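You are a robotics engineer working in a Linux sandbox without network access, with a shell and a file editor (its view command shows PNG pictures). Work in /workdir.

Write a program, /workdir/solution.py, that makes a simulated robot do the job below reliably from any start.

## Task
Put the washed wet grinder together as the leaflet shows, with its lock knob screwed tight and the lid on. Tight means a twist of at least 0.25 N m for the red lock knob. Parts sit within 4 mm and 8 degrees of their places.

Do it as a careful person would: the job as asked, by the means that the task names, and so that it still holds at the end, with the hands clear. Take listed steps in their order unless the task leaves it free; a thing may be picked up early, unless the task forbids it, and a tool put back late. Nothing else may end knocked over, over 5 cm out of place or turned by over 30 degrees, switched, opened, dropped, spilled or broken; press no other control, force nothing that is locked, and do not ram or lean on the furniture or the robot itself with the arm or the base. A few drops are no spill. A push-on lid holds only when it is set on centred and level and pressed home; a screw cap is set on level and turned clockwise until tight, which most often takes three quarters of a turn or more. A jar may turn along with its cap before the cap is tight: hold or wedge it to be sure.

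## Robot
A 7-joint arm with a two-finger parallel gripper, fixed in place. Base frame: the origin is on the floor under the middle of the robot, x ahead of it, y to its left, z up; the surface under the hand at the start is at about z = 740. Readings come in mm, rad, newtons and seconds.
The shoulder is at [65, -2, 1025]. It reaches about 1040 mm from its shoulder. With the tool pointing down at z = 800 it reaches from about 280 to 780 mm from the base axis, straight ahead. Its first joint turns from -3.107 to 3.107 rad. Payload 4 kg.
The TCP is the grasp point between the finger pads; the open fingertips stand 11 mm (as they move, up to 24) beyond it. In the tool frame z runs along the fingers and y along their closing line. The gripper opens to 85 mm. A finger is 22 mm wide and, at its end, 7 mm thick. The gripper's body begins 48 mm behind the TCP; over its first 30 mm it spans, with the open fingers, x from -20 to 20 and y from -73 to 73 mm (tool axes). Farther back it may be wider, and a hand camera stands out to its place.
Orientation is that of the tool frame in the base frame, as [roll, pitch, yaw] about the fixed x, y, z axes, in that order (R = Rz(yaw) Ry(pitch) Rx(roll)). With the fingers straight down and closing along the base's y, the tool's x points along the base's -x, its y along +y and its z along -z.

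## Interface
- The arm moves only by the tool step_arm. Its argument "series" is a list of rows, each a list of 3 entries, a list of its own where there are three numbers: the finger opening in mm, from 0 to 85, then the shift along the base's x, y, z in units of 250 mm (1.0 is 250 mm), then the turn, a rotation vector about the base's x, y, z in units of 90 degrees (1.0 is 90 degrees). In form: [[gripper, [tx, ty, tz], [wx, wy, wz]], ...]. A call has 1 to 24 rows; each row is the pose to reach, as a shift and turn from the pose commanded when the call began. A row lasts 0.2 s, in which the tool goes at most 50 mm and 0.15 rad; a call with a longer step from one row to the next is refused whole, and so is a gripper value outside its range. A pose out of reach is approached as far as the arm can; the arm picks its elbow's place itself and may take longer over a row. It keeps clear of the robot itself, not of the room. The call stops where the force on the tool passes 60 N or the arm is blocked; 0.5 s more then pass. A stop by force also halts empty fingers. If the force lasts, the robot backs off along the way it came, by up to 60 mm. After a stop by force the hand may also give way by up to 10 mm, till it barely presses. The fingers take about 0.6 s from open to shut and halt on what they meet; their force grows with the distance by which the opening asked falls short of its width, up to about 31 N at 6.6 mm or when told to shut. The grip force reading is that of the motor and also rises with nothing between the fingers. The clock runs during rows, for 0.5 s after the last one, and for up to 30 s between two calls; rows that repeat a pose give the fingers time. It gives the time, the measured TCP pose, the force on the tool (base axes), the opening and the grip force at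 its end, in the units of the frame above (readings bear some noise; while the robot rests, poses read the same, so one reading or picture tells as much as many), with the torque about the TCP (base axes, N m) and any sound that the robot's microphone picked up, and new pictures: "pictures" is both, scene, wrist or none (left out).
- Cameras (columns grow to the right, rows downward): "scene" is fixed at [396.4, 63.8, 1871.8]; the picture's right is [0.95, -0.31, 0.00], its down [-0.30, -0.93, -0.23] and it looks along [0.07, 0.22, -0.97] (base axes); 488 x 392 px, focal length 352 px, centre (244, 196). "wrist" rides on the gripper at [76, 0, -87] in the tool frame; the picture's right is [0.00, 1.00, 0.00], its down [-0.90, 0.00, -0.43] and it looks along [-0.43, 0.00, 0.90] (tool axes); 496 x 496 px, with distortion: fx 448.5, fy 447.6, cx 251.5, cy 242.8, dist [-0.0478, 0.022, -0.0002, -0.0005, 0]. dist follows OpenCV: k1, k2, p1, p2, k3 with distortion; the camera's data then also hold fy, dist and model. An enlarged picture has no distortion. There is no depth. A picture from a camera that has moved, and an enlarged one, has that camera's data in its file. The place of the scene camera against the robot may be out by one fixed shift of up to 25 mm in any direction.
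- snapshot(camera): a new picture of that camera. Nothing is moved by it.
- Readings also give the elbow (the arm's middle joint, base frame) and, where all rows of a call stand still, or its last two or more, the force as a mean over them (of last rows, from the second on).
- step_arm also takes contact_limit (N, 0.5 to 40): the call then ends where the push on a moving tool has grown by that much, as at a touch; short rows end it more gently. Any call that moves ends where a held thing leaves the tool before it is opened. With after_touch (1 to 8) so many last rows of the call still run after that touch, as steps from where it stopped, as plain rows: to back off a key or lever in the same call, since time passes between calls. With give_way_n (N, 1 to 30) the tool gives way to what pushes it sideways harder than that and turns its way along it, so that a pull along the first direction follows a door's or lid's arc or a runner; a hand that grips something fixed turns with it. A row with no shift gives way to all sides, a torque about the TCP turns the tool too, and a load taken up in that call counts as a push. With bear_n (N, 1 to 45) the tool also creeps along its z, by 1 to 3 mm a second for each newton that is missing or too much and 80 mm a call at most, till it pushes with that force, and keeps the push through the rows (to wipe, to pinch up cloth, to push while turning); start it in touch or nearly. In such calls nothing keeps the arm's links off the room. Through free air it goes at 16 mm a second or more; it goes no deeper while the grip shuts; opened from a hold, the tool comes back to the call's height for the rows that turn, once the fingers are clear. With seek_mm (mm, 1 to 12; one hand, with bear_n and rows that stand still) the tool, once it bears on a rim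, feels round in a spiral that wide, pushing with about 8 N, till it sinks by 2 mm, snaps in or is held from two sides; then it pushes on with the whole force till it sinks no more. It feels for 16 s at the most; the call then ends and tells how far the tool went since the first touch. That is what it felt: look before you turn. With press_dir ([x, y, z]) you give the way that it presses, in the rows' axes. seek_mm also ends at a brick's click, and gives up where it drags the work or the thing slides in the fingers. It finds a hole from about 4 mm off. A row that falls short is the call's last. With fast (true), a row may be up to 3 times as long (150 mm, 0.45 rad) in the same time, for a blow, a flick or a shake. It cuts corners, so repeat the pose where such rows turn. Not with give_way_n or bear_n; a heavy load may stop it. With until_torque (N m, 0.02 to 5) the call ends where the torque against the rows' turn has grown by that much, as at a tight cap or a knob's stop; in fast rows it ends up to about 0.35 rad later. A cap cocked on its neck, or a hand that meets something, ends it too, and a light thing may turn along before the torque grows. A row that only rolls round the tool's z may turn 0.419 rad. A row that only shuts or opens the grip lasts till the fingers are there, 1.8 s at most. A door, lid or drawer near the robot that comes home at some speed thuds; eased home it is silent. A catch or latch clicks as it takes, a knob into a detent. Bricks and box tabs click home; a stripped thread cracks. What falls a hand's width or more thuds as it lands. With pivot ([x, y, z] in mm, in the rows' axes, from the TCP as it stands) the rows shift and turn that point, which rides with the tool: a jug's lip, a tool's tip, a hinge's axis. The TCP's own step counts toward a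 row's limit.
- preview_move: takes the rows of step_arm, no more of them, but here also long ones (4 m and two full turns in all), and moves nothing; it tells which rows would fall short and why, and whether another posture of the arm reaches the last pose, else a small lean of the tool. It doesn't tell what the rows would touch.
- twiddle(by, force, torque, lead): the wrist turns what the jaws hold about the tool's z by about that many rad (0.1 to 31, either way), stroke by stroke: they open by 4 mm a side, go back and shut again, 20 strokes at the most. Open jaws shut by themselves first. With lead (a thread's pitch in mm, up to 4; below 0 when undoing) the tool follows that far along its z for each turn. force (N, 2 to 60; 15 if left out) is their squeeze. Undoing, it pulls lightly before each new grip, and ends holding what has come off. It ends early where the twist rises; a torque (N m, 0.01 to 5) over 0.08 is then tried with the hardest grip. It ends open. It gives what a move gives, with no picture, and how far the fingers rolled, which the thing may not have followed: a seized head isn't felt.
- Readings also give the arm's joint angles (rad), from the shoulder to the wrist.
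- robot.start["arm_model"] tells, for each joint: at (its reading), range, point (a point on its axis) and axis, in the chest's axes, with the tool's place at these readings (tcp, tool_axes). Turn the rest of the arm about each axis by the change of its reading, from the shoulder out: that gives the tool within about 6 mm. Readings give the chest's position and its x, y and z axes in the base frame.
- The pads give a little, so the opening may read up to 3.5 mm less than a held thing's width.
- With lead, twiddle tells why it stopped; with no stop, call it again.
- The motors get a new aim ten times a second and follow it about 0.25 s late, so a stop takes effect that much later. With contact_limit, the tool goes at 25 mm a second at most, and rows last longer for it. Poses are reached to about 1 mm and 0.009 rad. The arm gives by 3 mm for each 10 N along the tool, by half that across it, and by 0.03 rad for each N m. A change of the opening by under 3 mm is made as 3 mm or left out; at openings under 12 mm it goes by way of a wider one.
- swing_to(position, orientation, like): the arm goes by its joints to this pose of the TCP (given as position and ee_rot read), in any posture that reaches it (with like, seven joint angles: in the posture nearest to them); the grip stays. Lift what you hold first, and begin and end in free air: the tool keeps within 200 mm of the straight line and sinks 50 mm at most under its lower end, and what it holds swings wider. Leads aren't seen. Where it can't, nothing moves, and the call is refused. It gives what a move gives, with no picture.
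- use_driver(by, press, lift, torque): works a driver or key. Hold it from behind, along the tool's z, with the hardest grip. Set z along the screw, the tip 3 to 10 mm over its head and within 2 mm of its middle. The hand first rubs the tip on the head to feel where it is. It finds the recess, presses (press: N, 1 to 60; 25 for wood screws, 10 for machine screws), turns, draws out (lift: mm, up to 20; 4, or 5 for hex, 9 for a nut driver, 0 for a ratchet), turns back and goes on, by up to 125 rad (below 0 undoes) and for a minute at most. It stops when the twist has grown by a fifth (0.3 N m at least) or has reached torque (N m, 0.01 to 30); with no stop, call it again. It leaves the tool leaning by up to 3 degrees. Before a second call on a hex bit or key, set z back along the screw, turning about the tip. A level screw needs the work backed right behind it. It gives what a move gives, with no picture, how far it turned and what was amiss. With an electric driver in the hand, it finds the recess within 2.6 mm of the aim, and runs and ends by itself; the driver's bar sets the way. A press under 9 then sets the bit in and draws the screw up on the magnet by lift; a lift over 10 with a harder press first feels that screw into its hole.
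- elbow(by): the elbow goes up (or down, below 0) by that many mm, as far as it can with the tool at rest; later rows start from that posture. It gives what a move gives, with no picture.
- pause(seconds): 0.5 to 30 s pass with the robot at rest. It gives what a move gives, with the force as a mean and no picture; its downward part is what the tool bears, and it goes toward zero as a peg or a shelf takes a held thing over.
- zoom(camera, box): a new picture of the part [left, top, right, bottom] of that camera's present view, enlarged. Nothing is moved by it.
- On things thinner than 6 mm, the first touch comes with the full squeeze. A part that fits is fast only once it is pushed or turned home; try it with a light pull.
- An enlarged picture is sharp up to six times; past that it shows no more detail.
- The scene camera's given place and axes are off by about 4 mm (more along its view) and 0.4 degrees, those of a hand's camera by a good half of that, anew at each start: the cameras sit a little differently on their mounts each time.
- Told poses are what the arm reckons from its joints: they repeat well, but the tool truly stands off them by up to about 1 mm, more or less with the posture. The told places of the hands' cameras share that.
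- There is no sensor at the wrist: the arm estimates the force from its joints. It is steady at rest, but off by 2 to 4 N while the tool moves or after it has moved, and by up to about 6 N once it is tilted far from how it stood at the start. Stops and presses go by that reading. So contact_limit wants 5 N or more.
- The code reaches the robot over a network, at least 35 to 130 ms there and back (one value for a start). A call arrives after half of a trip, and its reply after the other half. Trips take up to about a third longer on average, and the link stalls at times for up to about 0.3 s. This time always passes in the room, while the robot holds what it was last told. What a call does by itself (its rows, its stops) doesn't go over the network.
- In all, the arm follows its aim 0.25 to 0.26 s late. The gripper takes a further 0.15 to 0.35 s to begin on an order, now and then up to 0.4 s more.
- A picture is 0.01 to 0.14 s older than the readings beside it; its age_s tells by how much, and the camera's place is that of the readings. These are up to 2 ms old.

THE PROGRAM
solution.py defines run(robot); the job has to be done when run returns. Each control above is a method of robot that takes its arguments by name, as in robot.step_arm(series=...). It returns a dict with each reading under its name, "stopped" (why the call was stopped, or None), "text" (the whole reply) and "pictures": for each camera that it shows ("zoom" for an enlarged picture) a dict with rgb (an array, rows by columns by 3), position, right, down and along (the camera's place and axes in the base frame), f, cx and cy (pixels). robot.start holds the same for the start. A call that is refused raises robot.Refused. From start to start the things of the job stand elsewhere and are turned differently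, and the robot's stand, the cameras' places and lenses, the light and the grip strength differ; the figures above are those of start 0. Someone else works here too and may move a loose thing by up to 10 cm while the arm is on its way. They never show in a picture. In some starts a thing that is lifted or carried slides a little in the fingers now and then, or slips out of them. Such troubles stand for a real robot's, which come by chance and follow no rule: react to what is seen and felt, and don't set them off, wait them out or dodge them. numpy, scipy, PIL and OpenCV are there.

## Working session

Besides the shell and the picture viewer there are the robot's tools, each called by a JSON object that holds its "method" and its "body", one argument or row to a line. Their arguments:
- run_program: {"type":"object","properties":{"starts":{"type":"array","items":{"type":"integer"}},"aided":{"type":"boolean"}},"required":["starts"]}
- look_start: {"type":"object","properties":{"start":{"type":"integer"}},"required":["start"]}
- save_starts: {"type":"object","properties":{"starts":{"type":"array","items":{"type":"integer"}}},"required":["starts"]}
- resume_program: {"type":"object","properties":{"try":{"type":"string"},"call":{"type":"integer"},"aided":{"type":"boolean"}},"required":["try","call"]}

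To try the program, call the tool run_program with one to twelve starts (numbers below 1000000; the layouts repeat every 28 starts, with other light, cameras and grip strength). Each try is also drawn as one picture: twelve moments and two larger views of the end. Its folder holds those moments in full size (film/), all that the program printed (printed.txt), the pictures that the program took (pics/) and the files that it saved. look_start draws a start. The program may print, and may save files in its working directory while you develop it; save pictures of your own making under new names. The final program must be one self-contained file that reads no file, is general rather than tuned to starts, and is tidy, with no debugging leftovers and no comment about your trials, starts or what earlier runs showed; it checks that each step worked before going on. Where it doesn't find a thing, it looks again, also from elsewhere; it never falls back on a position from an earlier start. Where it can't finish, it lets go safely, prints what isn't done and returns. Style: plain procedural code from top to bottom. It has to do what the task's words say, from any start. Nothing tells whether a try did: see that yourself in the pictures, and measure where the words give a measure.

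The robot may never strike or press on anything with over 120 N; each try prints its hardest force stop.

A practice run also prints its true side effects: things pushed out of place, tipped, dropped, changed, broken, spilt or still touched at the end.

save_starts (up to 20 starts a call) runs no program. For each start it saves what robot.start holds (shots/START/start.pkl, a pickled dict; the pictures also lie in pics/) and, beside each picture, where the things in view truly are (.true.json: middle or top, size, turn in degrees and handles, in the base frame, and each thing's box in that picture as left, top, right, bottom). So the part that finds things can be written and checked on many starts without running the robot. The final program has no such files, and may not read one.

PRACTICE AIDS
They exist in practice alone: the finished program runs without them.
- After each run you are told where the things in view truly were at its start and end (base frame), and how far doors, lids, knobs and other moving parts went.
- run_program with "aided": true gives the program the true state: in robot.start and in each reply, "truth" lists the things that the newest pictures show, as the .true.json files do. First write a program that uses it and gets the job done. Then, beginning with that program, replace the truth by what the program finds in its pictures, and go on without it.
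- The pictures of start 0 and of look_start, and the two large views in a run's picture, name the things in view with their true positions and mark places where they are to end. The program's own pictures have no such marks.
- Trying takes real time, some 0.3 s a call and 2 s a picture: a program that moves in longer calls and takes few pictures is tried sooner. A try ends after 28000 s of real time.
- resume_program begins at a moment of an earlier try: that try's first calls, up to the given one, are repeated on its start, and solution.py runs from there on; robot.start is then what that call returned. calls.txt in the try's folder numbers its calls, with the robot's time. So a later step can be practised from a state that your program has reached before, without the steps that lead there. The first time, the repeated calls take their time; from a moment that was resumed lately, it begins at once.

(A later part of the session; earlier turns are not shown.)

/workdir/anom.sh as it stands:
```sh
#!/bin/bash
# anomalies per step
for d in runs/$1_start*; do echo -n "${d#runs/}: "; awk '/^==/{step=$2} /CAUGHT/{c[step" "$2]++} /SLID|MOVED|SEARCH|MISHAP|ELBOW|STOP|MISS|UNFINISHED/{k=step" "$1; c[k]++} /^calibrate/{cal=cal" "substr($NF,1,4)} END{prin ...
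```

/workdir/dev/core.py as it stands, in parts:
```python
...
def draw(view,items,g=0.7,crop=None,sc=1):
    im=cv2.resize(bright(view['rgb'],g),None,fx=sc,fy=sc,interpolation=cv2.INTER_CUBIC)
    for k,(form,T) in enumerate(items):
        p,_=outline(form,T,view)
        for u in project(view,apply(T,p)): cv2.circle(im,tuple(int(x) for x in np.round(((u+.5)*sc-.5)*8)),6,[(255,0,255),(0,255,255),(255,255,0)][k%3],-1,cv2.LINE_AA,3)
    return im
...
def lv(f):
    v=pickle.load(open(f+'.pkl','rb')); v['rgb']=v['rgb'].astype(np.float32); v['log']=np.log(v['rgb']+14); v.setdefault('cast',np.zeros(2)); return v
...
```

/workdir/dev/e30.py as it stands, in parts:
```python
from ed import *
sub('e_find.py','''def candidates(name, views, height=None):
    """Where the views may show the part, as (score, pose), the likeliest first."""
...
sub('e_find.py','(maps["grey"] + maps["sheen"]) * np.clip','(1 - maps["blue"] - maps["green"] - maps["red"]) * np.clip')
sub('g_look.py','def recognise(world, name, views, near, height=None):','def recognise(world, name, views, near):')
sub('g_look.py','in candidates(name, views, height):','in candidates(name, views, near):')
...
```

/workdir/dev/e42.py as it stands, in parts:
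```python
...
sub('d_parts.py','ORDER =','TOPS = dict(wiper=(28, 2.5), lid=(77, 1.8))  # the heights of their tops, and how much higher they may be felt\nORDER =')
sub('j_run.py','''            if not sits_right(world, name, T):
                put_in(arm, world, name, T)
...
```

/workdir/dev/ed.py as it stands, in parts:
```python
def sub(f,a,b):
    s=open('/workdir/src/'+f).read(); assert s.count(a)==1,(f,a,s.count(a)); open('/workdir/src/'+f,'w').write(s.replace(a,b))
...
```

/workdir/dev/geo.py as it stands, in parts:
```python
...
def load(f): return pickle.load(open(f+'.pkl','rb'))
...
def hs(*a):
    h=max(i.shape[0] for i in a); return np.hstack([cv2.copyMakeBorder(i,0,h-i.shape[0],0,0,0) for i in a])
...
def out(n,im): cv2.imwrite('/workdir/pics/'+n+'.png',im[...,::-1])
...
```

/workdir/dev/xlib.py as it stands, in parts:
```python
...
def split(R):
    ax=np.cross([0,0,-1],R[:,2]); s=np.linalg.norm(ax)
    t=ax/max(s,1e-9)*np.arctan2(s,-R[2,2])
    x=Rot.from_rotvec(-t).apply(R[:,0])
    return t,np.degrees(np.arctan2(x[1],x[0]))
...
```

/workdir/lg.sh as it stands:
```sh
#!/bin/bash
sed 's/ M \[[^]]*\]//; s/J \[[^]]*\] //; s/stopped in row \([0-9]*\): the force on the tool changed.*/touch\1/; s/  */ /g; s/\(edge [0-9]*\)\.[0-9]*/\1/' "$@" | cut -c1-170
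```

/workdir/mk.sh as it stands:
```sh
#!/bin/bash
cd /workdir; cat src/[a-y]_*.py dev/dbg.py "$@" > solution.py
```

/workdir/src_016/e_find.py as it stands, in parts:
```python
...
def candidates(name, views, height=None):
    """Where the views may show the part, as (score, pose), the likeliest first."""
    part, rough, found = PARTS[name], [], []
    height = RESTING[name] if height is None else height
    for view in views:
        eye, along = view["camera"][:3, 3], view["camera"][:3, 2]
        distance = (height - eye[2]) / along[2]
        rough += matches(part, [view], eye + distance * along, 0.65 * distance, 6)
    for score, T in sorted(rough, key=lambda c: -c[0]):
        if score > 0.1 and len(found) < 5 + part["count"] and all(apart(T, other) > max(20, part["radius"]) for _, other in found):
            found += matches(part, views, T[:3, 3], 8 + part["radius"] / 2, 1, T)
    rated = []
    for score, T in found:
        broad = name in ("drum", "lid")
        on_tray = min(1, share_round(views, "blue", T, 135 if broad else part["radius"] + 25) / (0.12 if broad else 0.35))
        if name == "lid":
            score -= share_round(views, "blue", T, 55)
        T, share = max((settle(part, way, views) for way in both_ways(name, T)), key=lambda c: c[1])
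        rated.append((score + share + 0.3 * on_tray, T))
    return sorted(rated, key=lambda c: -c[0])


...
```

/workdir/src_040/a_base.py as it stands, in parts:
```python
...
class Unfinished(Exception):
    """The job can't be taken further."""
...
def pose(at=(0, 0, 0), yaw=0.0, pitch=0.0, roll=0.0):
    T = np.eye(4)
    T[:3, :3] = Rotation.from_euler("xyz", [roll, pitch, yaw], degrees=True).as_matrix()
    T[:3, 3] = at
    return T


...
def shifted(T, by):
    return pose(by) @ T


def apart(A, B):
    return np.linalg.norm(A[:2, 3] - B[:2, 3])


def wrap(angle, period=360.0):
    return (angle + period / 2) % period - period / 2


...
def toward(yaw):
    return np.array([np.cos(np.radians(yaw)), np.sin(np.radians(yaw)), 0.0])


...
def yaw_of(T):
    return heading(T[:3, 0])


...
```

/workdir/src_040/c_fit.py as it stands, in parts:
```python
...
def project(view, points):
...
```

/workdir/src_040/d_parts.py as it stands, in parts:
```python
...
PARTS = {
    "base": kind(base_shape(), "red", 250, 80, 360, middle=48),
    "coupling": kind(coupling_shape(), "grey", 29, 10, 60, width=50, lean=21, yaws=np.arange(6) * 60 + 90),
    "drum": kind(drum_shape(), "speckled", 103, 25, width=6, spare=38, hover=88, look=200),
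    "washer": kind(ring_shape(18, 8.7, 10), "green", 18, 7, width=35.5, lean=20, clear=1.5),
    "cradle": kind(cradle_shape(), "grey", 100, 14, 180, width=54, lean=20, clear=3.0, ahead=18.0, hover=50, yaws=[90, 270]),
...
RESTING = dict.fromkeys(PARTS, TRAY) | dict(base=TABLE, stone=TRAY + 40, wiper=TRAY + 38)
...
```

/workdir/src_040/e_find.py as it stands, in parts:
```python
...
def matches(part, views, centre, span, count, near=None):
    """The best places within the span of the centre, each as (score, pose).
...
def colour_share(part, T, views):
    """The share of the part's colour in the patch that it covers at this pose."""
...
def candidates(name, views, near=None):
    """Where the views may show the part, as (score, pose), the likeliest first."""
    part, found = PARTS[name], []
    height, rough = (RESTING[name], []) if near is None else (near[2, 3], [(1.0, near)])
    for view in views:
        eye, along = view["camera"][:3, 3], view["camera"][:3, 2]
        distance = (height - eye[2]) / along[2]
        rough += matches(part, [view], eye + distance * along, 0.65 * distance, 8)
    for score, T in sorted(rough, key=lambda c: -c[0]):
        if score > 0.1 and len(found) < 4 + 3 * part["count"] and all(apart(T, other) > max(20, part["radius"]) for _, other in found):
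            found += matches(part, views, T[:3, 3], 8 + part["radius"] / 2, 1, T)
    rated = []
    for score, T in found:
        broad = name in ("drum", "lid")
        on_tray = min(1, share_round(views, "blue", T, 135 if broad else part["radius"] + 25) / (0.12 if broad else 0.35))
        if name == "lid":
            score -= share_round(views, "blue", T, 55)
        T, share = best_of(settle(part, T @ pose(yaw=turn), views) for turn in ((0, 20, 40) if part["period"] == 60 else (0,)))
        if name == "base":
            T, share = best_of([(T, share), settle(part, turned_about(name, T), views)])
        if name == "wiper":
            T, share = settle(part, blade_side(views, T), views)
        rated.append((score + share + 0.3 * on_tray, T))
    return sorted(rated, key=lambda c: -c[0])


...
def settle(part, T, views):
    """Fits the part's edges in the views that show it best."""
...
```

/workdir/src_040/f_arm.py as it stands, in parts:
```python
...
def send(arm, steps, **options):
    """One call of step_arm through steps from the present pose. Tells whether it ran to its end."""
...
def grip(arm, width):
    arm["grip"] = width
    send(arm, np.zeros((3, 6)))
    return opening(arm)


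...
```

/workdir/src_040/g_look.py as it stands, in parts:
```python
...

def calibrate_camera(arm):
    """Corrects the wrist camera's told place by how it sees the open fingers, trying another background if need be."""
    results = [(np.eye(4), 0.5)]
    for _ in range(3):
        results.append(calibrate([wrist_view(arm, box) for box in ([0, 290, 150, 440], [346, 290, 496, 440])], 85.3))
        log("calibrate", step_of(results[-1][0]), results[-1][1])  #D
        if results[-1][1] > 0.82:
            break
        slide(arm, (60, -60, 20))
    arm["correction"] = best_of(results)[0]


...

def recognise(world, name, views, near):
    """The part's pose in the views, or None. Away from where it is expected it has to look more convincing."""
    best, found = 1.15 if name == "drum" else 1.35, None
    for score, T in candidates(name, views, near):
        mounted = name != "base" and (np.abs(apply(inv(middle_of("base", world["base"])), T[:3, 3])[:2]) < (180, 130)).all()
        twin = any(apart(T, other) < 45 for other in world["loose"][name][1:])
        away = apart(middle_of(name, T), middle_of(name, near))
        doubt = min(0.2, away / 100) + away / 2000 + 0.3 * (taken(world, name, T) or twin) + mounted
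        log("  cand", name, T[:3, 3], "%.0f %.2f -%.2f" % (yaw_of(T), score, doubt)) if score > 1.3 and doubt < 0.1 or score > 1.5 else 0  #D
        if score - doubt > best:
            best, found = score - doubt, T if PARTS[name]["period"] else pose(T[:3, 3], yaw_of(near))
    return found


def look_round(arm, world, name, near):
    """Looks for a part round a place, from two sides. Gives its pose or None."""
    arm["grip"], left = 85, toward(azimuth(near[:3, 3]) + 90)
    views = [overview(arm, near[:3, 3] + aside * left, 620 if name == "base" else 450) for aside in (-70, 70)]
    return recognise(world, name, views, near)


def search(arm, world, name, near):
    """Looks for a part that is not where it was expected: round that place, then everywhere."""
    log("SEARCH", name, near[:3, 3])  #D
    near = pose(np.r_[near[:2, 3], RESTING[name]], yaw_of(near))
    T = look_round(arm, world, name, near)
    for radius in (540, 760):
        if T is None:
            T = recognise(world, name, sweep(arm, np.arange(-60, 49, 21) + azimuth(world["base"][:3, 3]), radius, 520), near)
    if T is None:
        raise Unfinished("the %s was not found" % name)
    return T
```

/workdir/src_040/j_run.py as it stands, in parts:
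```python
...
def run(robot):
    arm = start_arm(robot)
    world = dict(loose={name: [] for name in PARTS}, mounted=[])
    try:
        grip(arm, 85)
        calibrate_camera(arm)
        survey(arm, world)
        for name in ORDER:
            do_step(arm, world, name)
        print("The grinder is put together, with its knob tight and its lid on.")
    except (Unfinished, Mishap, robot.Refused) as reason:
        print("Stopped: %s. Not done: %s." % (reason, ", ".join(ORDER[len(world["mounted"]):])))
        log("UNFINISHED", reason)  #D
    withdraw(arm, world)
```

{"method": "run_program", "body": {
  "starts": [113,136,138,146,147,148,149,150],
  "aided": true
}}

```text
start 113: the program ran to its end; ended at 960 s after 476 calls; force stops 0; side effects: none; picture: runs/040_start113/film.png
truly, at the start (base frame, mm): grinder base middle [376.0, 354.0, 859.0], turned -55.0 degrees; black drive coupling middle [495.0, 49.0, 751.0], turned -45.0 degrees; grinder drum middle [71.0, 585.0, 806.0], turned -43.0 degrees; green washer middle [544.0, 0.0, 749.0], turned -45.0 degrees; roller cradle middle [760.0, 216.0, 761.0], turned -45.0 degrees; black sleeve middle [552.0, 113.0, 754.0], turned -45.0 degrees; coil spring middle [598.0, 67.0, 755.0], turned -45.0 degrees; brass collar middle [725.0, -18.0, 748.0], turned -45.0 degrees; clear drum lid middle [236.0, 765.0, 783.0], turned -43.0 degrees; roller stone middle [637.0, 170.0, 784.0], turned -45.0 degrees; orange wiper middle [605.0, -31.0, 777.0], turned -45.0 degrees; roller stone middle [722.0, 85.0, 784.0], turned -45.0 degrees; orange wiper middle [655.0, -81.0, 777.0], turned -45.0 degrees; red lock knob middle [801.0, 62.0, 756.0], turned -45.0 degrees
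truly, at the end (base frame, mm): grinder base middle [376.0, 354.0, 859.0], turned -55.0 degrees; grinder drum middle [349.0, 395.0, 889.0], turned -57.0 degrees; green washer middle [349.0, 394.0, 878.0], turned -10.0 degrees; roller cradle middle [349.0, 394.0, 900.0], turned -53.0 degrees; black sleeve middle [349.0, 394.0, 927.0], turned -119.0 degrees; clear drum lid middle [348.0, 393.0, 985.0], turned -66.0 degrees; roller stone middle [381.0, 351.0, 894.0], turned -54.0 degrees; orange wiper middle [290.0, 349.0, 891.0], turned 127.0 degrees; roller stone middle [317.0, 436.0, 894.0], turned 126.0 degrees; orange wiper middle [409.0, 439.0, 891.0], turned -53.0 degrees; red lock knob middle [349.0, 394.0, 980.0], turned 12.0 degrees
The grinder is put together, with its knob tight and its lid on.

start 136: the program ran to its end; ended at 910 s after 458 calls; force stops 0; side effects: none; picture: runs/040_start136/film.png
truly, at the start (base frame, mm): grinder base middle [402.0, 432.0, 859.0], turned -45.0 degrees; black drive coupling middle [499.0, 124.0, 751.0], turned -46.0 degrees; grinder drum middle [88.0, 671.0, 806.0], turned -46.0 degrees; green washer middle [547.0, 73.0, 749.0], turned -46.0 degrees; roller cradle middle [768.0, 284.0, 761.0], turned -46.0 degrees; black sleeve middle [557.0, 186.0, 754.0], turned -46.0 degrees; coil spring middle [602.0, 139.0, 755.0], turned -46.0 degrees; brass collar middle [727.0, 51.0, 748.0], turned -46.0 degrees; clear drum lid middle [264.0, 840.0, 783.0], turned -46.0 degrees; roller stone middle [644.0, 241.0, 784.0], turned -46.0 degrees; orange wiper middle [607.0, 41.0, 777.0], turned -46.0 degrees; roller stone middle [727.0, 154.0, 784.0], turned -46.0 degrees; orange wiper middle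 [656.0, -10.0, 777.0], turned -46.0 degrees; red lock knob middle [806.0, 129.0, 756.0], turned -46.0 degrees
truly, at the end (base frame, mm): grinder base middle [402.0, 432.0, 859.0], turned -45.0 degrees; grinder drum middle [368.0, 466.0, 889.0], turned -104.0 degrees; green washer middle [367.0, 465.0, 878.0], turned -10.0 degrees; roller cradle middle [367.0, 465.0, 900.0], turned -42.0 degrees; black sleeve middle [368.0, 466.0, 927.0], turned -112.0 degrees; clear drum lid middle [367.0, 465.0, 985.0], turned -68.0 degrees; roller stone middle [408.0, 428.0, 894.0], turned -43.0 degrees; orange wiper middle [317.0, 410.0, 891.0], turned 138.0 degrees; roller stone middle [328.0, 501.0, 894.0], turned 137.0 degrees; orange wiper middle [418.0, 521.0, 891.0], turned -42.0 degrees; red lock knob middle [368.0, 465.0, 980.0], turned 26.0 degrees; grinder leaflet middle [630.0, 689.0, 873.0], turned -51.0 degrees
The grinder is put together, with its knob tight and its lid on.

start 138: the program ran to its end; ended at 953 s after 476 calls; force stops 0; side effects: none; picture: runs/040_start138/film.png
truly, at the start (base frame, mm): grinder base middle [304.0, 480.0, 859.0], turned -62.0 degrees; black drive coupling middle [424.0, 191.0, 751.0], turned -45.0 degrees; grinder drum middle [-18.0, 693.0, 806.0], turned -45.0 degrees; green washer middle [474.0, 141.0, 749.0], turned -45.0 degrees; roller cradle middle [689.0, 357.0, 761.0], turned -45.0 degrees; black sleeve middle [481.0, 255.0, 754.0], turned -45.0 degrees; coil spring middle [527.0, 209.0, 755.0], turned -45.0 degrees; brass collar middle [654.0, 124.0, 748.0], turned -45.0 degrees; clear drum lid middle [153.0, 867.0, 783.0], turned -45.0 degrees; roller stone middle [566.0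, 312.0, 784.0], turned -45.0 degrees; orange wiper middle [535.0, 110.0, 777.0], turned -45.0 degrees; roller stone middle [651.0, 227.0, 784.0], turned -45.0 degrees; orange wiper middle [584.0, 61.0, 777.0], turned -45.0 degrees; red lock knob middle [730.0, 203.0, 756.0], turned -45.0 degrees; blue tray middle [612.0, 237.0, 762.0], turned -45.0 degrees
truly, at the end (base frame, mm): grinder base middle [304.0, 480.0, 859.0], turned -62.0 degrees; grinder drum middle [281.0, 522.0, 889.0], turned -65.0 degrees; roller cradle middle [281.0, 522.0, 900.0], turned -60.0 degrees; black sleeve middle [281.0, 522.0, 927.0], turned -137.0 degrees; clear drum lid middle [281.0, 522.0, 985.0], turned -61.0 degrees; roller stone middle [255.0, 568.0, 894.0], turned 119.0 degrees; orange wiper middle [347.0, 559.0, 891.0], turned -60.0 degrees; roller stone middle [308.0, 475.0, 894.0], turned -61.0 degrees; orange wiper middle [217.0, 485.0, 891.0], turned 120.0 degrees; red lock knob middle [281.0, 522.0, 980.0], turned 8.0 degrees
The grinder is put together, with its knob tight and its lid on.

start 146: the program ran to its end; ended at 949 s after 467 calls; force stops 0; side effects: none; picture: runs/040_start146/film.png
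truly, at the start (base frame, mm): grinder base middle [299.0, 419.0, 859.0], turned -33.0 degrees; black drive coupling middle [438.0, 139.0, 751.0], turned -47.0 degrees; grinder drum middle [-18.0, 644.0, 806.0], turned -46.0 degrees; green washer middle [486.0, 87.0, 749.0], turned -47.0 degrees; roller cradle middle [708.0, 296.0, 761.0], turned -47.0 degrees; black sleeve middle [496.0, 200.0, 754.0], turned -47.0 degrees; coil spring middle [541.0, 153.0, 755.0], turned -47.0 degrees; brass collar middle [665.0, 64.0, 748.0], turned -47.0 degrees; clear drum lid middle [157.0, 813.0, 783.0], turned -46.0 degrees; roller stone middle [583.0, 255.0, 784.0], turned -47.0 degrees; orange wiper middle [545.0, 54.0, 777.0], turned -47.0 degrees; roller stone middle [665.0, 167.0, 784.0], turned -47.0 degrees; orange wiper middle [593.0, 3.0, 777.0], turned -47.0 degrees; red lock knob middle [744.0, 141.0, 756.0], turned -47.0 degrees
truly, at the end (base frame, mm): grinder base middle [299.0, 419.0, 859.0], turned -33.0 degrees; grinder drum middle [259.0, 445.0, 889.0], turned -94.0 degrees; green washer middle [259.0, 445.0, 878.0], turned -1.0 degrees; roller cradle middle [259.0, 445.0, 900.0], turned -31.0 degrees; black sleeve middle [259.0, 445.0, 927.0], turned -104.0 degrees; clear drum lid middle [259.0, 445.0, 985.0], turned -61.0 degrees; roller stone middle [305.0, 417.0, 894.0], turned -32.0 degrees; orange wiper middle [297.0, 509.0, 891.0], turned -31.0 degrees; roller stone middle [213.0, 471.0, 894.0], turned 149.0 degrees; orange wiper middle [221.0, 380.0, 891.0], turned 149.0 degrees; red lock knob middle [259.0, 445.0, 980.0], turned 38.0 degrees
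The grinder is put together, with its knob tight and its lid on.

start 147: the program ran to its end; ended at 93 s after 53 calls; force stops 0; side effects: none; picture: runs/040_start147/film.png
truly, at the start (base frame, mm): grinder base middle [406.0, -312.0, 859.0], turned -154.0 degrees; black drive coupling middle [125.0, -437.0, 751.0], turned -134.0 degrees; grinder drum middle [641.0, 25.0, 806.0], turned -134.0 degrees; green washer middle [77.0, -487.0, 749.0], turned -134.0 degrees; roller cradle middle [298.0, -698.0, 761.0], turned -134.0 degrees; black sleeve middle [190.0, -492.0, 754.0], turned -134.0 degrees; coil spring middle [145.0, -539.0, 755.0], turned -134.0 degrees; brass collar middle [64.0, -668.0, 748.0], turned -134.0 degrees; clear drum lid middle [816.0, -145.0, 783.0], turned -134.0 degrees; roller stone middle [249.0, -575.0, 784.0], turned -134.0 degrees; orange wiper middle [47.0, -549.0, 777.0], turned -134.0 degrees; roller stone middle [166.0, -662.0, 784.0], turned -134.0 degrees; orange wiper middle [-1.0, -599.0, 777.0], turned -134.0 degrees; red lock knob middle [145.0, -742.0, 756.0], turned -134.0 degrees; blue tray middle [176.0, -623.0, 762.0], turned -134.0 degrees
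truly, at the end (base frame, mm): grinder base middle [406.0, -312.0, 859.0], turned -154.0 degrees; black drive coupling middle [133.0, -472.0, 751.0], turned -135.0 degrees; grinder drum middle [641.0, 25.0, 806.0], turned -134.0 degrees; green washer middle [77.0, -487.0, 749.0], turned -134.0 degrees; roller cradle middle [298.0, -698.0, 761.0], turned -134.0 degrees; black sleeve middle [190.0, -492.0, 754.0], turned -134.0 degrees; coil spring middle [145.0, -539.0, 755.0], turned -134.0 degrees; brass collar middle [64.0, -668.0, 748.0], turned -134.0 degrees; clear drum lid middle [816.0, -145.0, 783.0], turned -134.0 degrees; roller stone middle [249.0, -575.0, 784.0], turned -134.0 degrees; orange wiper middle [47.0, -549.0, 777.0], turned -134.0 degrees; roller stone middle [166.0, -662.0, 784.0], turned -134.0 degrees; orange wiper middle [-1.0, -599.0, 777.0], turned -134.0 degrees; red lock knob middle [145.0, -742.0, 756.0], turned -134.0 degrees
Stopped: the coupling was not found. Not done: coupling, drum, washer, cradle, stone, stone, wiper, wiper, sleeve, spring, collar, knob, lid.

start 148: the program ran to its end; ended at 973 s after 498 calls; force stops 0; side effects: none; picture: runs/040_start148/film.png
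truly, at the start (base frame, mm): grinder base middle [381.0, 329.0, 859.0], turned -39.0 degrees; black drive coupling middle [495.0, 49.0, 751.0], turned -45.0 degrees; grinder drum middle [78.0, 580.0, 806.0], turned -43.0 degrees; green washer middle [544.0, 0.0, 749.0], turned -45.0 degrees; roller cradle middle [760.0, 216.0, 761.0], turned -45.0 degrees; black sleeve middle [552.0, 113.0, 754.0], turned -45.0 degrees; coil spring middle [598.0, 67.0, 755.0], turned -45.0 degrees; brass collar middle [725.0, -18.0, 748.0], turned -45.0 degrees; clear drum lid middle [244.0, 759.0, 783.0], turned -43.0 degrees; roller stone middle [637.0, 170.0, 784.0], turned -45.0 degrees; orange wiper middle [605.0, -31.0, 777.0], turned -45.0 degrees; roller stone middle [722.0, 85.0, 784.0], turned -45.0 degrees; orange wiper middle [655.0, -81.0, 777.0], turned -45.0 degrees; red lock knob middle [801.0, 62.0, 756.0], turned -45.0 degrees; blue tray middle [682.0, 95.0, 762.0], turned -45.0 degrees
truly, at the end (base frame, mm): grinder base middle [381.0, 329.0, 859.0], turned -39.0 degrees; grinder drum middle [344.0, 360.0, 889.0], turned -99.0 degrees; green washer middle [344.0, 360.0, 878.0], turned 6.0 degrees; roller cradle middle [343.0, 359.0, 900.0], turned -37.0 degrees; black sleeve middle [343.0, 360.0, 927.0], turned -97.0 degrees; brass collar middle [343.0, 359.0, 963.0], turned 14.0 degrees; clear drum lid middle [343.0, 358.0, 985.0], turned -60.0 degrees; roller stone middle [300.0, 390.0, 894.0], turned 143.0 degrees; orange wiper middle [298.0, 299.0, 891.0], turned 143.0 degrees; roller stone middle [386.0, 326.0, 894.0], turned -38.0 degrees; orange wiper middle [389.0, 419.0, 891.0], turned -37.0 degrees; red lock knob middle [343.0, 360.0, 980.0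], turned 33.0 degrees
The collar, attempt 1: it slipped out of the fingers.
The lid, attempt 1: it slipped out of the fingers.
The grinder is put together, with its knob tight and its lid on.

start 149: the program ran to its end; ended at 921 s after 462 calls; force stops 0; side effects: none; picture: runs/040_start149/film.png
truly, at the start (base frame, mm): grinder base middle [360.0, 417.0, 859.0], turned -62.0 degrees; black drive coupling middle [495.0, 120.0, 751.0], turned -45.0 degrees; grinder drum middle [52.0, 641.0, 806.0], turned -45.0 degrees; green washer middle [544.0, 71.0, 749.0], turned -45.0 degrees; roller cradle middle [760.0, 286.0, 761.0], turned -45.0 degrees; black sleeve middle [552.0, 184.0, 754.0], turned -45.0 degrees; coil spring middle [598.0, 138.0, 755.0], turned -45.0 degrees; brass collar middle [725.0, 53.0, 748.0], turned -45.0 degrees; clear drum lid middle [223.0, 814.0, 783.0], turned -45.0 degrees; roller stone middle [637.0, 241.0, 784.0], turned -45.0 degrees; orange wiper middle [605.0, 40.0, 777.0], turned -45.0 degrees; roller stone middle [722.0, 156.0, 784.0], turned -45.0 degrees; orange wiper middle [655.0, -10.0, 777.0], turned -45.0 degrees; red lock knob middle [801.0, 132.0, 756.0], turned -45.0 degrees
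truly, at the end (base frame, mm): grinder base middle [360.0, 417.0, 859.0], turned -62.0 degrees; grinder drum middle [338.0, 461.0, 889.0], turned -61.0 degrees; green washer middle [338.0, 460.0, 878.0], turned -25.0 degrees; roller cradle middle [337.0, 459.0, 900.0], turned -63.0 degrees; black sleeve middle [337.0, 460.0, 927.0], turned -128.0 degrees; clear drum lid middle [338.0, 462.0, 985.0], turned -52.0 degrees; roller stone middle [313.0, 507.0, 894.0], turned 117.0 degrees; orange wiper middle [271.0, 425.0, 891.0], turned 117.0 degrees; roller stone middle [361.0, 412.0, 894.0], turned -63.0 degrees; orange wiper middle [404.0, 493.0, 891.0], turned -63.0 degrees; red lock knob middle [338.0, 460.0, 980.0], turned 11.0 degrees
The grinder is put together, with its knob tight and its lid on.

start 150: the program ran to its end; ended at 9 s after 11 calls; force stops 0; side effects: none; picture: runs/040_start150/film.png
truly, at the start (base frame, mm): grinder base middle [396.0, 456.0, 859.0], turned -58.0 degrees; black drive coupling middle [503.0, 133.0, 751.0], turned -46.0 degrees; grinder drum middle [51.0, 638.0, 806.0], turned -44.0 degrees; green washer middle [551.0, 82.0, 749.0], turned -46.0 degrees; roller cradle middle [771.0, 293.0, 761.0], turned -46.0 degrees; black sleeve middle [561.0, 195.0, 754.0], turned -46.0 degrees; coil spring middle [606.0, 148.0, 755.0], turned -46.0 degrees; brass collar middle [731.0, 60.0, 748.0], turned -46.0 degrees; clear drum lid middle [221.0, 813.0, 783.0], turned -44.0 degrees; roller stone middle [647.0, 250.0, 784.0], turned -46.0 degrees; orange wiper middle [611.0, 49.0, 777.0], turned -46.0 degrees; roller stone middle [730.0, 163.0, 784.0], turned -46.0 degrees; orange wiper middle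 [660.0, -1.0, 777.0], turned -46.0 degrees; red lock knob middle [809.0, 138.0, 756.0], turned -46.0 degrees; blue tray middle [691.0, 174.0, 762.0], turned -46.0 degrees
truly, at the end (base frame, mm): grinder base middle [396.0, 456.0, 859.0], turned -58.0 degrees; black drive coupling middle [503.0, 133.0, 751.0], turned -46.0 degrees; grinder drum middle [51.0, 638.0, 806.0], turned -44.0 degrees; green washer middle [551.0, 82.0, 749.0], turned -46.0 degrees; roller cradle middle [771.0, 293.0, 761.0], turned -46.0 degrees; black sleeve middle [561.0, 195.0, 754.0], turned -46.0 degrees; coil spring middle [606.0, 148.0, 755.0], turned -46.0 degrees; brass collar middle [731.0, 60.0, 748.0], turned -46.0 degrees; clear drum lid middle [221.0, 813.0, 783.0], turned -44.0 degrees; roller stone middle [647.0, 250.0, 784.0], turned -46.0 degrees; orange wiper middle [611.0, 49.0, 777.0], turned -46.0 degrees; roller stone middle [730.0, 163.0, 784.0], turned -46.0 degrees; orange wiper middle [660.0, -1.0, 777.0], turned -46.0 degrees; red lock knob middle [809.0, 138.0, 756.0], turned -46.0 degrees; blue tray middle [691.0, 174.0, 762.0], turned -46.0 degrees
Stopped: the arm was held up on its way. Not done: coupling, drum, washer, cradle, stone, stone, wiper, wiper, sleeve, spring, collar, knob, lid.
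```

```bash
cd /workdir && ./lg.sh runs/040_start147/log.txt | grep -v '^found [a-bd-z]'; echo ----; cut -c1-330 runs/040_start150/log.txt; cat runs/040_start150/calls.txt; ./anom.sh 040; ls runs/040_start147 runs/040_start150/pics
```

```text
calibrate [ 1.3 0.4 -1.4 0. 0. -0. ] 0.9661468
found coupling [ 125.8 -435.7] 47 1.93
found collar [ 63.5 -667.7] 0 1.91
found cradle [ 297.5 -697.1] 46 1.82
== coupling 15.4
 cand coupling [ 125.4 -436. 743.7] 47 1.84 -0.00
 fit 8 [ 126.9 -437.9 743.9] yaw 47.9 tilt 0.0 share 0.16 moved [-0.3 -2.4 0. 0. -0. 0.8]
MOVED coupling [ 125.4 -436. ] None
TRUE coupling ([133.0, -472.0, 751.0], -135.0, 0)
SEARCH coupling [ 125.4 -436. 743.7]
UNFINISHED the coupling was not found
----
calibrate [-1.2  2.   0.9 -0.   0.   0.1] 0.83043724
MISS [-42.4 -20.9 -86.   18.2  12.1 -70.7] 15
ELBOW t5 [504.2, -17.8, 1082.4] F [-1.1, -0.5, -0.8] g 85.0 0.0 j3/7 [-100.  175.]   
MISS [ -66.7  -30.  -132.3   35.7   13.8 -107.4] 7
ELBOW t7 [504.2, -17.8, 1082.3] F [-1.0, -0.5, -1.0] g 85.0 0.1 j3/7 [-100.  175.]   
UNFINISHED the arm was held up on its way
1 0.1 s snapshot
2 1.2 s step_arm
3 1.3 s zoom
4 1.4 s zoom
5 1.7 s snapshot
6 4.3 s step_arm
7 5.2 s elbow
8 6.2 s step_arm
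9 7.0 s elbow
10 8.2 s step_arm
11 9.0 s step_arm
040_start113: cal 0.94; coupling MOVED x1;
040_start136: cal 0.84;
040_start138: cal 0.93; stone SLID x1; wiper 922 x1; cradle MOVED x1;
040_start146: cal 0.89; knob 980 x1; wiper 922 x1;
040_start147: cal 0.96; coupling SEARCH x1; coupling UNFINISHED x1; coupling MOVED x1;
040_start148: cal 0.91; lid SLID x1; lid MISHAP x1; collar STOP x1; collar SEARCH x1; lid STOP x1; lid SEARCH x1; knob 979 x1; collar MISHAP x1;
040_start149: cal 0.90;
040_start150: cal 0.83;  MISS x2;  ELBOW x2;  UNFINISHED x1;
runs/040_start147:
calls.txt
film
film.png
log.txt
pics
printed.txt
solution.py
state0.pkl
v000.pkl
v001.pkl
v002.pkl
v003.pkl
v004.pkl
v005.pkl
v006.pkl
v007.pkl
v008.pkl
v009.pkl
v010.pkl
v011.pkl
v012.pkl
v013.pkl
v014.pkl
v015.pkl
v016.pkl
v017.pkl
v018.pkl
v019.pkl
v020.pkl
v021.pkl
v022.pkl
v023.pkl

runs/040_start150/pics:
000_scene.json
000_scene.png
000_wrist.json
000_wrist.png
001_wrist.json
001_wrist.png
003_zoom.json
003_zoom.png
004_zoom.json
004_zoom.png
005_scene.json
005_scene.png
```

```bash
cd /workdir/dev && cat > t44.py <<'E'
from core import *
V=[lv('../runs/040_start147/v%03d'%k) for k in (7,9,10,11)]
near=pose((125.4,-436,744),47)
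for vs_ in ([V[1]],V[2:]):
    print([('%.2f'%s,T[:2,3].round(),round(yaw_of(T))) for s,T in candidates('coupling',vs_,near)])
T=pose((133,-472,744),-135)
for vs_ in ([V[1]],V[2:]):
    print(matches(PARTS['coupling'],vs_,T[:3,3],8,1,T)[0][0], settle(PARTS['coupling'],T,vs_)[1], colour_share(PARTS['coupling'],T,vs_))
out('a',hs(*[draw(v,[]) for v in V[:3]]))
E
python t44.py 2>&1 | tail; python - <<'E'
import json
for f in ('000_wrist','001_wrist'):
    j=json.load(open('/workdir/runs/040_start150/pics/%s.json'%f)); print({k:j[k] for k in j if k in('position','right','down','along')})
E
```

```text
[('1.43', array([ 249., -578.]), 17), ('0.92', array([ 134., -465.]), 53), ('0.90', array([ 202., -483.]), 80), ('0.83', array([  35., -418.]), 72), ('0.81', array([  37., -416.]), 13), ('0.79', array([  75., -307.]), 19), ('0.63', array([   7., -375.]), 12)]
[('1.37', array([ 161., -659.]), 38), ('1.28', array([ 240., -566.]), 47), ('1.14', array([ 268., -664.]), 17), ('1.10', array([ 329., -629.]), 17), ('1.08', array([ 134., -466.]), 47), ('0.81', array([  47., -408.]), 18), ('0.78', array([ -15., -473.]), 75)]
0.7080991268157959 0.85036886 0.925105806030979
0.7436683177947998 0.82838446 0.8541139562544814
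{'position': [398.9, -27.7, 1119.9], 'right': [0.0003, 1.0, 0.0011], 'down': [0.9021, -0.0008, 0.4315], 'along': [0.4315, 0.0008, -0.9021]}
{'position': [398.9, -27.7, 1119.9], 'right': [0.0004, 1.0, 0.0011], 'down': [0.9021, -0.0008, 0.4314], 'along': [0.4314, 0.0008, -0.9021]}
```

View /workdir/pics/a.png

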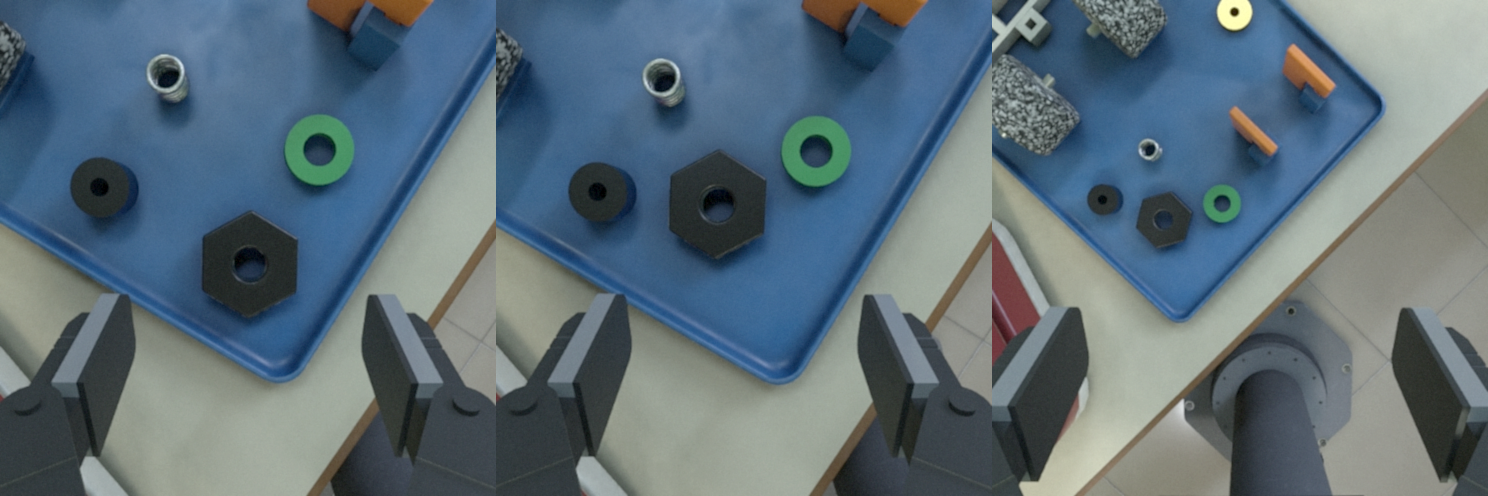

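{"method": "save_starts", "body": {
  "starts": [150,122]
}}

```text
shots/150: start.pkl, pics/000_scene.true.json, pics/000_wrist.true.json
shots/122: start.pkl, pics/000_scene.true.json, pics/000_wrist.true.json
```

```bash
cd /workdir && python - <<'E'
import pickle,glob,numpy as np
np.set_printoptions(precision=0,suppress=True,linewidth=160)
for f in sorted(glob.glob('shots/*/start.pkl'),key=lambda f:int(f.split('/')[1])):
    s=pickle.load(open(f,'rb')); p=np.array(s['position']); j=np.degrees(s['joint angles'])
    print(f.split('/')[1],p,np.degrees(s['ee_rot'])[2].round(),j[[0,2,4,6]], round((180-np.degrees(np.arctan2(p[1],p[0]-62))+180)%360-180))
E
```

```text
0 [ 170.  335. 1103.] 180.0 [ 72.  -0.   0. 108.] 108
1 [ 460.  -26. 1118.] 180.0 [  50.   95.  -32. -141.] -176
2 [ 398.  230. 1118.] 180.0 [ 26. -11.   3. 143.] 146
3 [ 372.   55. 1140.] -180.0 [ -58. -101.   25.  139.] 170
4 [ 204.  413. 1088.] 180.0 [ 73.   3.  -1. 110.] 109
5 [ 425.  -47. 1138.] -180.0 [-135.  -76.  -36. -129.] -173
6 [ 304.  346. 1080.] 180.0 [ 54.  -0.   0. 125.] 125
7 [ 379. -274. 1083.] -180.0 [ -32.   12.   -3. -136.] -139
8 [ 459.   35. 1068.] -180.0 [-41. -70.  24. 151.] 175
9 [ 451. -145. 1039.] 180.0 [  17.   52.  -16. -143.] -160
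10 [ 334.  316. 1079.] 180.0 [ 45.  -5.   1. 130.] 131
11 [ 244.  287. 1108.] 180.0 [ 57.   0.   0. 123.] 122
12 [ 448. -104. 1096.] -180.0 [  13.   37.   -8. -156.] -165
13 [ 364.   93. 1142.] -180.0 [119.  75.  20. 138.] 163
14 [ 438.  141. 1108.] -180.0 [-13. -47.  13. 147.] 159
15 [ 200.  318. 1130.] 180.0 [ 66.  -0.   0. 114.] 113
16 [ 275.  368. 1076.] 180.0 [ 58.  -2.   0. 120.] 120
17 [ 225. -302. 1119.] -180.0 [ -61.    1.   -0. -118.] -118
18 [ 138.  440. 1087.] -180.0 [ 81.   1.  -1. 101.] 100
19 [ 280.  251. 1135.] -180.0 [ 48.  -1.   0. 131.] 131
20 [ 349. -300. 1110.] 180.0 [ -29.   24.   -6. -128.] -134
21 [ 357. -274. 1117.] 180.0 [ -25.   23.   -5. -132.] -137
22 [ 375.  -33. 1125.] -180.0 [-120.  -71.  -28. -133.] -174
23 [ 389.  207. 1123.] -180.0 [ 11. -27.   6. 142.] 148
24 [ 253.  384. 1052.] 180.0 [ 62.  -2.   1. 116.] 116
25 [ 329. -338. 1082.] -180.0 [ -49.    4.   -1. -127.] -128
26 [ 455.  -65. 1051.] -180.0 [  45.   91.  -34. -133.] -171
27 [ 287.  332. 1040.] 180.0 [ 55.  -1.   0. 124.] 124
28 [ 420.  186. 1091.] 180.0 [ -4. -43.  12. 141.] 153
29 [ 438.  141. 1052.] -180.0 [-17. -53.  17. 143.] 159
122 [ 336.  384. 1041.] 180.0 [ 56.   2.  -1. 127.] 125
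150 [ 474.  -28. 1032.] 180.0 [-50. -77.  34. 151.] -176
```

```bash
cd /workdir && cat runs/03[6-9]*/log.txt runs/040*/log.txt | python -c "
import sys,re,numpy as np,collections
C=collections.defaultdict(list);F=collections.defaultdict(list)
for l in sys.stdin:
    w=l.split()
    if l.startswith('  cand') and float(w[-1])>-0.1: C[w[1]].append(float(w[-2]))
    if l.startswith('found'): F[w[1]].append(float(w[-1]))
for n in F: print(n,len(C[n]),np.percentile(C[n] or [0],[0,10,50]).round(2),'survey',np.percentile(F[n],[0,10,50]).round(2))
"; grep -h -A1 MOVED runs/03[3-9]*/log.txt runs/040*/log.txt | grep MOVED | ./lg.sh
```

```text
sleeve 28 [1.86 1.87 1.92] survey [1.87 1.9  1.95]
coupling 31 [1.84 1.87 1.94] survey [1.88 1.89 1.94]
collar 33 [1.78 1.8  1.82] survey [1.61 1.74 1.92]
cradle 32 [1.44 1.7  1.78] survey [1.49 1.8  1.88]
stone 59 [1.63 1.66 1.74] survey [1.72 1.79 1.85]
wiper 84 [1.44 1.49 1.69] survey [1.72 1.78 1.84]
washer 29 [1.82 1.82 1.84] survey [1.84 1.85 1.89]
knob 26 [1.62 1.74 1.8 ] survey [1.65 1.68 1.78]
base 0 [0. 0. 0.] survey [1.72 1.75 1.79]
lid 28 [1.86 1.95 2.04] survey [1.71 1.74 1.79]
drum 28 [1.37 1.42 1.5 ] survey [1.62 1.64 1.69]
spring 28 [1.51 1.59 1.68] survey [1.54 1.55 1.62]
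MOVED knob [ 180. -706.8] None
MOVED knob [ 181. -708.] None
MOVED stone [629.1 249.4] [613.8 264.4]
MOVED cradle [791.7 326.1] [816.1 308.4]
MOVED sleeve [551.1 113.1] [506.4 72.6]
MOVED washer [504.2 109. ] [507.7 162.9]
MOVED lid [719.8 294.6] [701.8 286.4]
MOVED coupling [454.9 158.6] [481.5 174.3]
MOVED wiper [ 52.6 -574.8] [ 28.5 -550.8]
MOVED stone [650.1 227.5] [674. 202.6]
MOVED knob [728.9 203.3] [739.5 197.9]
MOVED washer [ 484.7 -334.4] [ 518.8 -258.3]
MOVED cradle [764.4 365.9] [793.1 342.7]
MOVED coupling [494.4 49.4] [515.9 71. ]
MOVED cradle [688.6 357.7] [688.2 327.6]
MOVED coupling [ 125.4 -436. ] None
```

```bash
cd /workdir/dev && cat > e45.py <<'E'
from ed import *
sub('e_find.py','''    part, found = PARTS[name], []
    height, rough = (RESTING[name], []) if near is None else (near[2, 3], [(1.0, near)])
''','''    part, rough, found = PARTS[name], [], []
''')
sub('e_find.py','(height - eye[2]) / along[2]','(RESTING[name] - eye[2]) / along[2]')
sub('e_find.py','''    rated = []
''','''    if near is not None:
        found += matches(part, views, near[:3, 3], 8 + part["radius"] / 2, 1, near)
    rated = []
''')
sub('g_look.py','''def recognise(world, name, views, near):''','''def recognise(world, name, views, near, leeway=0.0):''')
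sub('g_look.py','''best, found = 1.15 if name == "drum" else 1.35, None''','''best, found = (1.15 if name == "drum" else 1.35) - leeway, None''')
sub('g_look.py','''def look_round(arm, world, name, near):''','''def look_round(arm, world, name, near, leeway=0.0):''')
sub('g_look.py','''    return recognise(world, name, views, near)
''','''    return recognise(world, name, views, near, leeway)
''')
sub('g_look.py','''    if T is None:
        raise Unfinished("the %s was not found" % name)''','''    if T is None:
        T = look_round(arm, world, name, near, leeway=0.2)
    if T is None:
        raise Unfinished("the %s was not found" % name)''')
sub('g_look.py','round that place, then everywhere.','round that place, then everywhere, then less strictly.')
sub('g_look.py','''def calibrate_camera(arm):''','''def unwind(arm):
    """Opens the hand and turns it away from the end of its last joint's range, so that its pose tells which way it is wound."""
    turn = -np.degrees(arm["reading"]["joint angles"][-1]) / 3
    send(arm, np.linspace(np.zeros(6), [0, 0, 0, 0, 0, turn], 9)[1:])


def calibrate_camera(arm):''')
sub('j_run.py','''        grip(arm, 85)
''','''        unwind(arm)
''')
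E
python e45.py; cat > t45.py <<'E'
from t21 import *
from multiprocessing import Pool
exec(open('../src/g_look.py').read())
def log(*a): pass
def job(a):
    d,name=a; rng=np.random.default_rng(abs(hash(a))%1000)
    arm,world,_=pickle.load(open(d+'/state0.pkl','rb')); L=open(d+'/log.txt').read().split('\n')
    i=[k for k,l in enumerate(L) if l.startswith('== '+name)][0]; 
    if any('MOVED' in l for l in L[i:i+6]): return None
    k=int([l for l in L[i:] if l.startswith('  fit')][0].split()[1]); k0=int([l for l in L if l.startswith('  fit')][0].split()[1])
    T=world['loose'][name][0]; res=[]
    S=[dict(lv(d+'/v%03d'%j),cast=arm['cast']) for j in range(2,k0-1)]; S=[v for v in S if v['focal'][0]<500]
    S=sorted(S,key=lambda v:np.linalg.norm(project(v,T[:3,3])-v['centre']))[:2]
    for V,lee in (([lv(d+'/v%03d'%j) for j in range(k-1-(name=='wiper'),k)],0),(S,0),(S,.2)):
        near=shifted(T,rng.uniform(20,100)*toward(rng.uniform(0,360))); world['loose'][name][0]=near
        R=recognise(world,name,V,near,lee)
        res.append('-' if R is None else 'o' if apart(R,T)<8 and (not PARTS[name]['period'] or abs(wrap(yaw_of(R)-yaw_of(T),PARTS[name]['period']))<10) else 'X')
    return name,res
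if __name__=='__main__':
    D=[d for d in sorted(glob.glob('../runs/039_start1[34]*'))][:8]
    R=[r for r in Pool(8).map(job,[(d,n) for d in D for n in PARTS if n!='base'],1) if r]
    for n in PARTS: print(n,[''.join(r[1][j] for r in R if r[0]==n) for j in range(3)])
E
OMP_NUM_THREADS=1 timeout 570 python t45.py 2>&1 | tail -14
```

```text
base ['', '', '']
coupling ['oooooooo', 'oooooooo', 'oooooooo']
drum ['-ooooooo', 'oooooooo', 'oooooooo']
washer ['oooooooo', 'oooooooo', 'oooooooo']
cradle ['-ooooooo', '-ooooooo', 'oooooooo']
stone ['oooooooo', 'oooooooo', 'oooooooo']
wiper ['oooooo-o', 'oooooooo', 'oooooooo']
sleeve ['oooooooo', 'oooooooo', 'oooooooo']
spring ['oooooooo', '---oooo-', 'oooooooo']
collar ['oooooooo', 'oooooooo', 'oooooooo']
knob ['ooooooo', 'ooooooo', 'ooooooo']
lid ['oooooooo', 'oooooooo', 'oooooooo']
```

```bash
cd /workdir && ./mk.sh && python -c "import ast;ast.parse(open('solution.py').read())"
```

```text
(no output)
```

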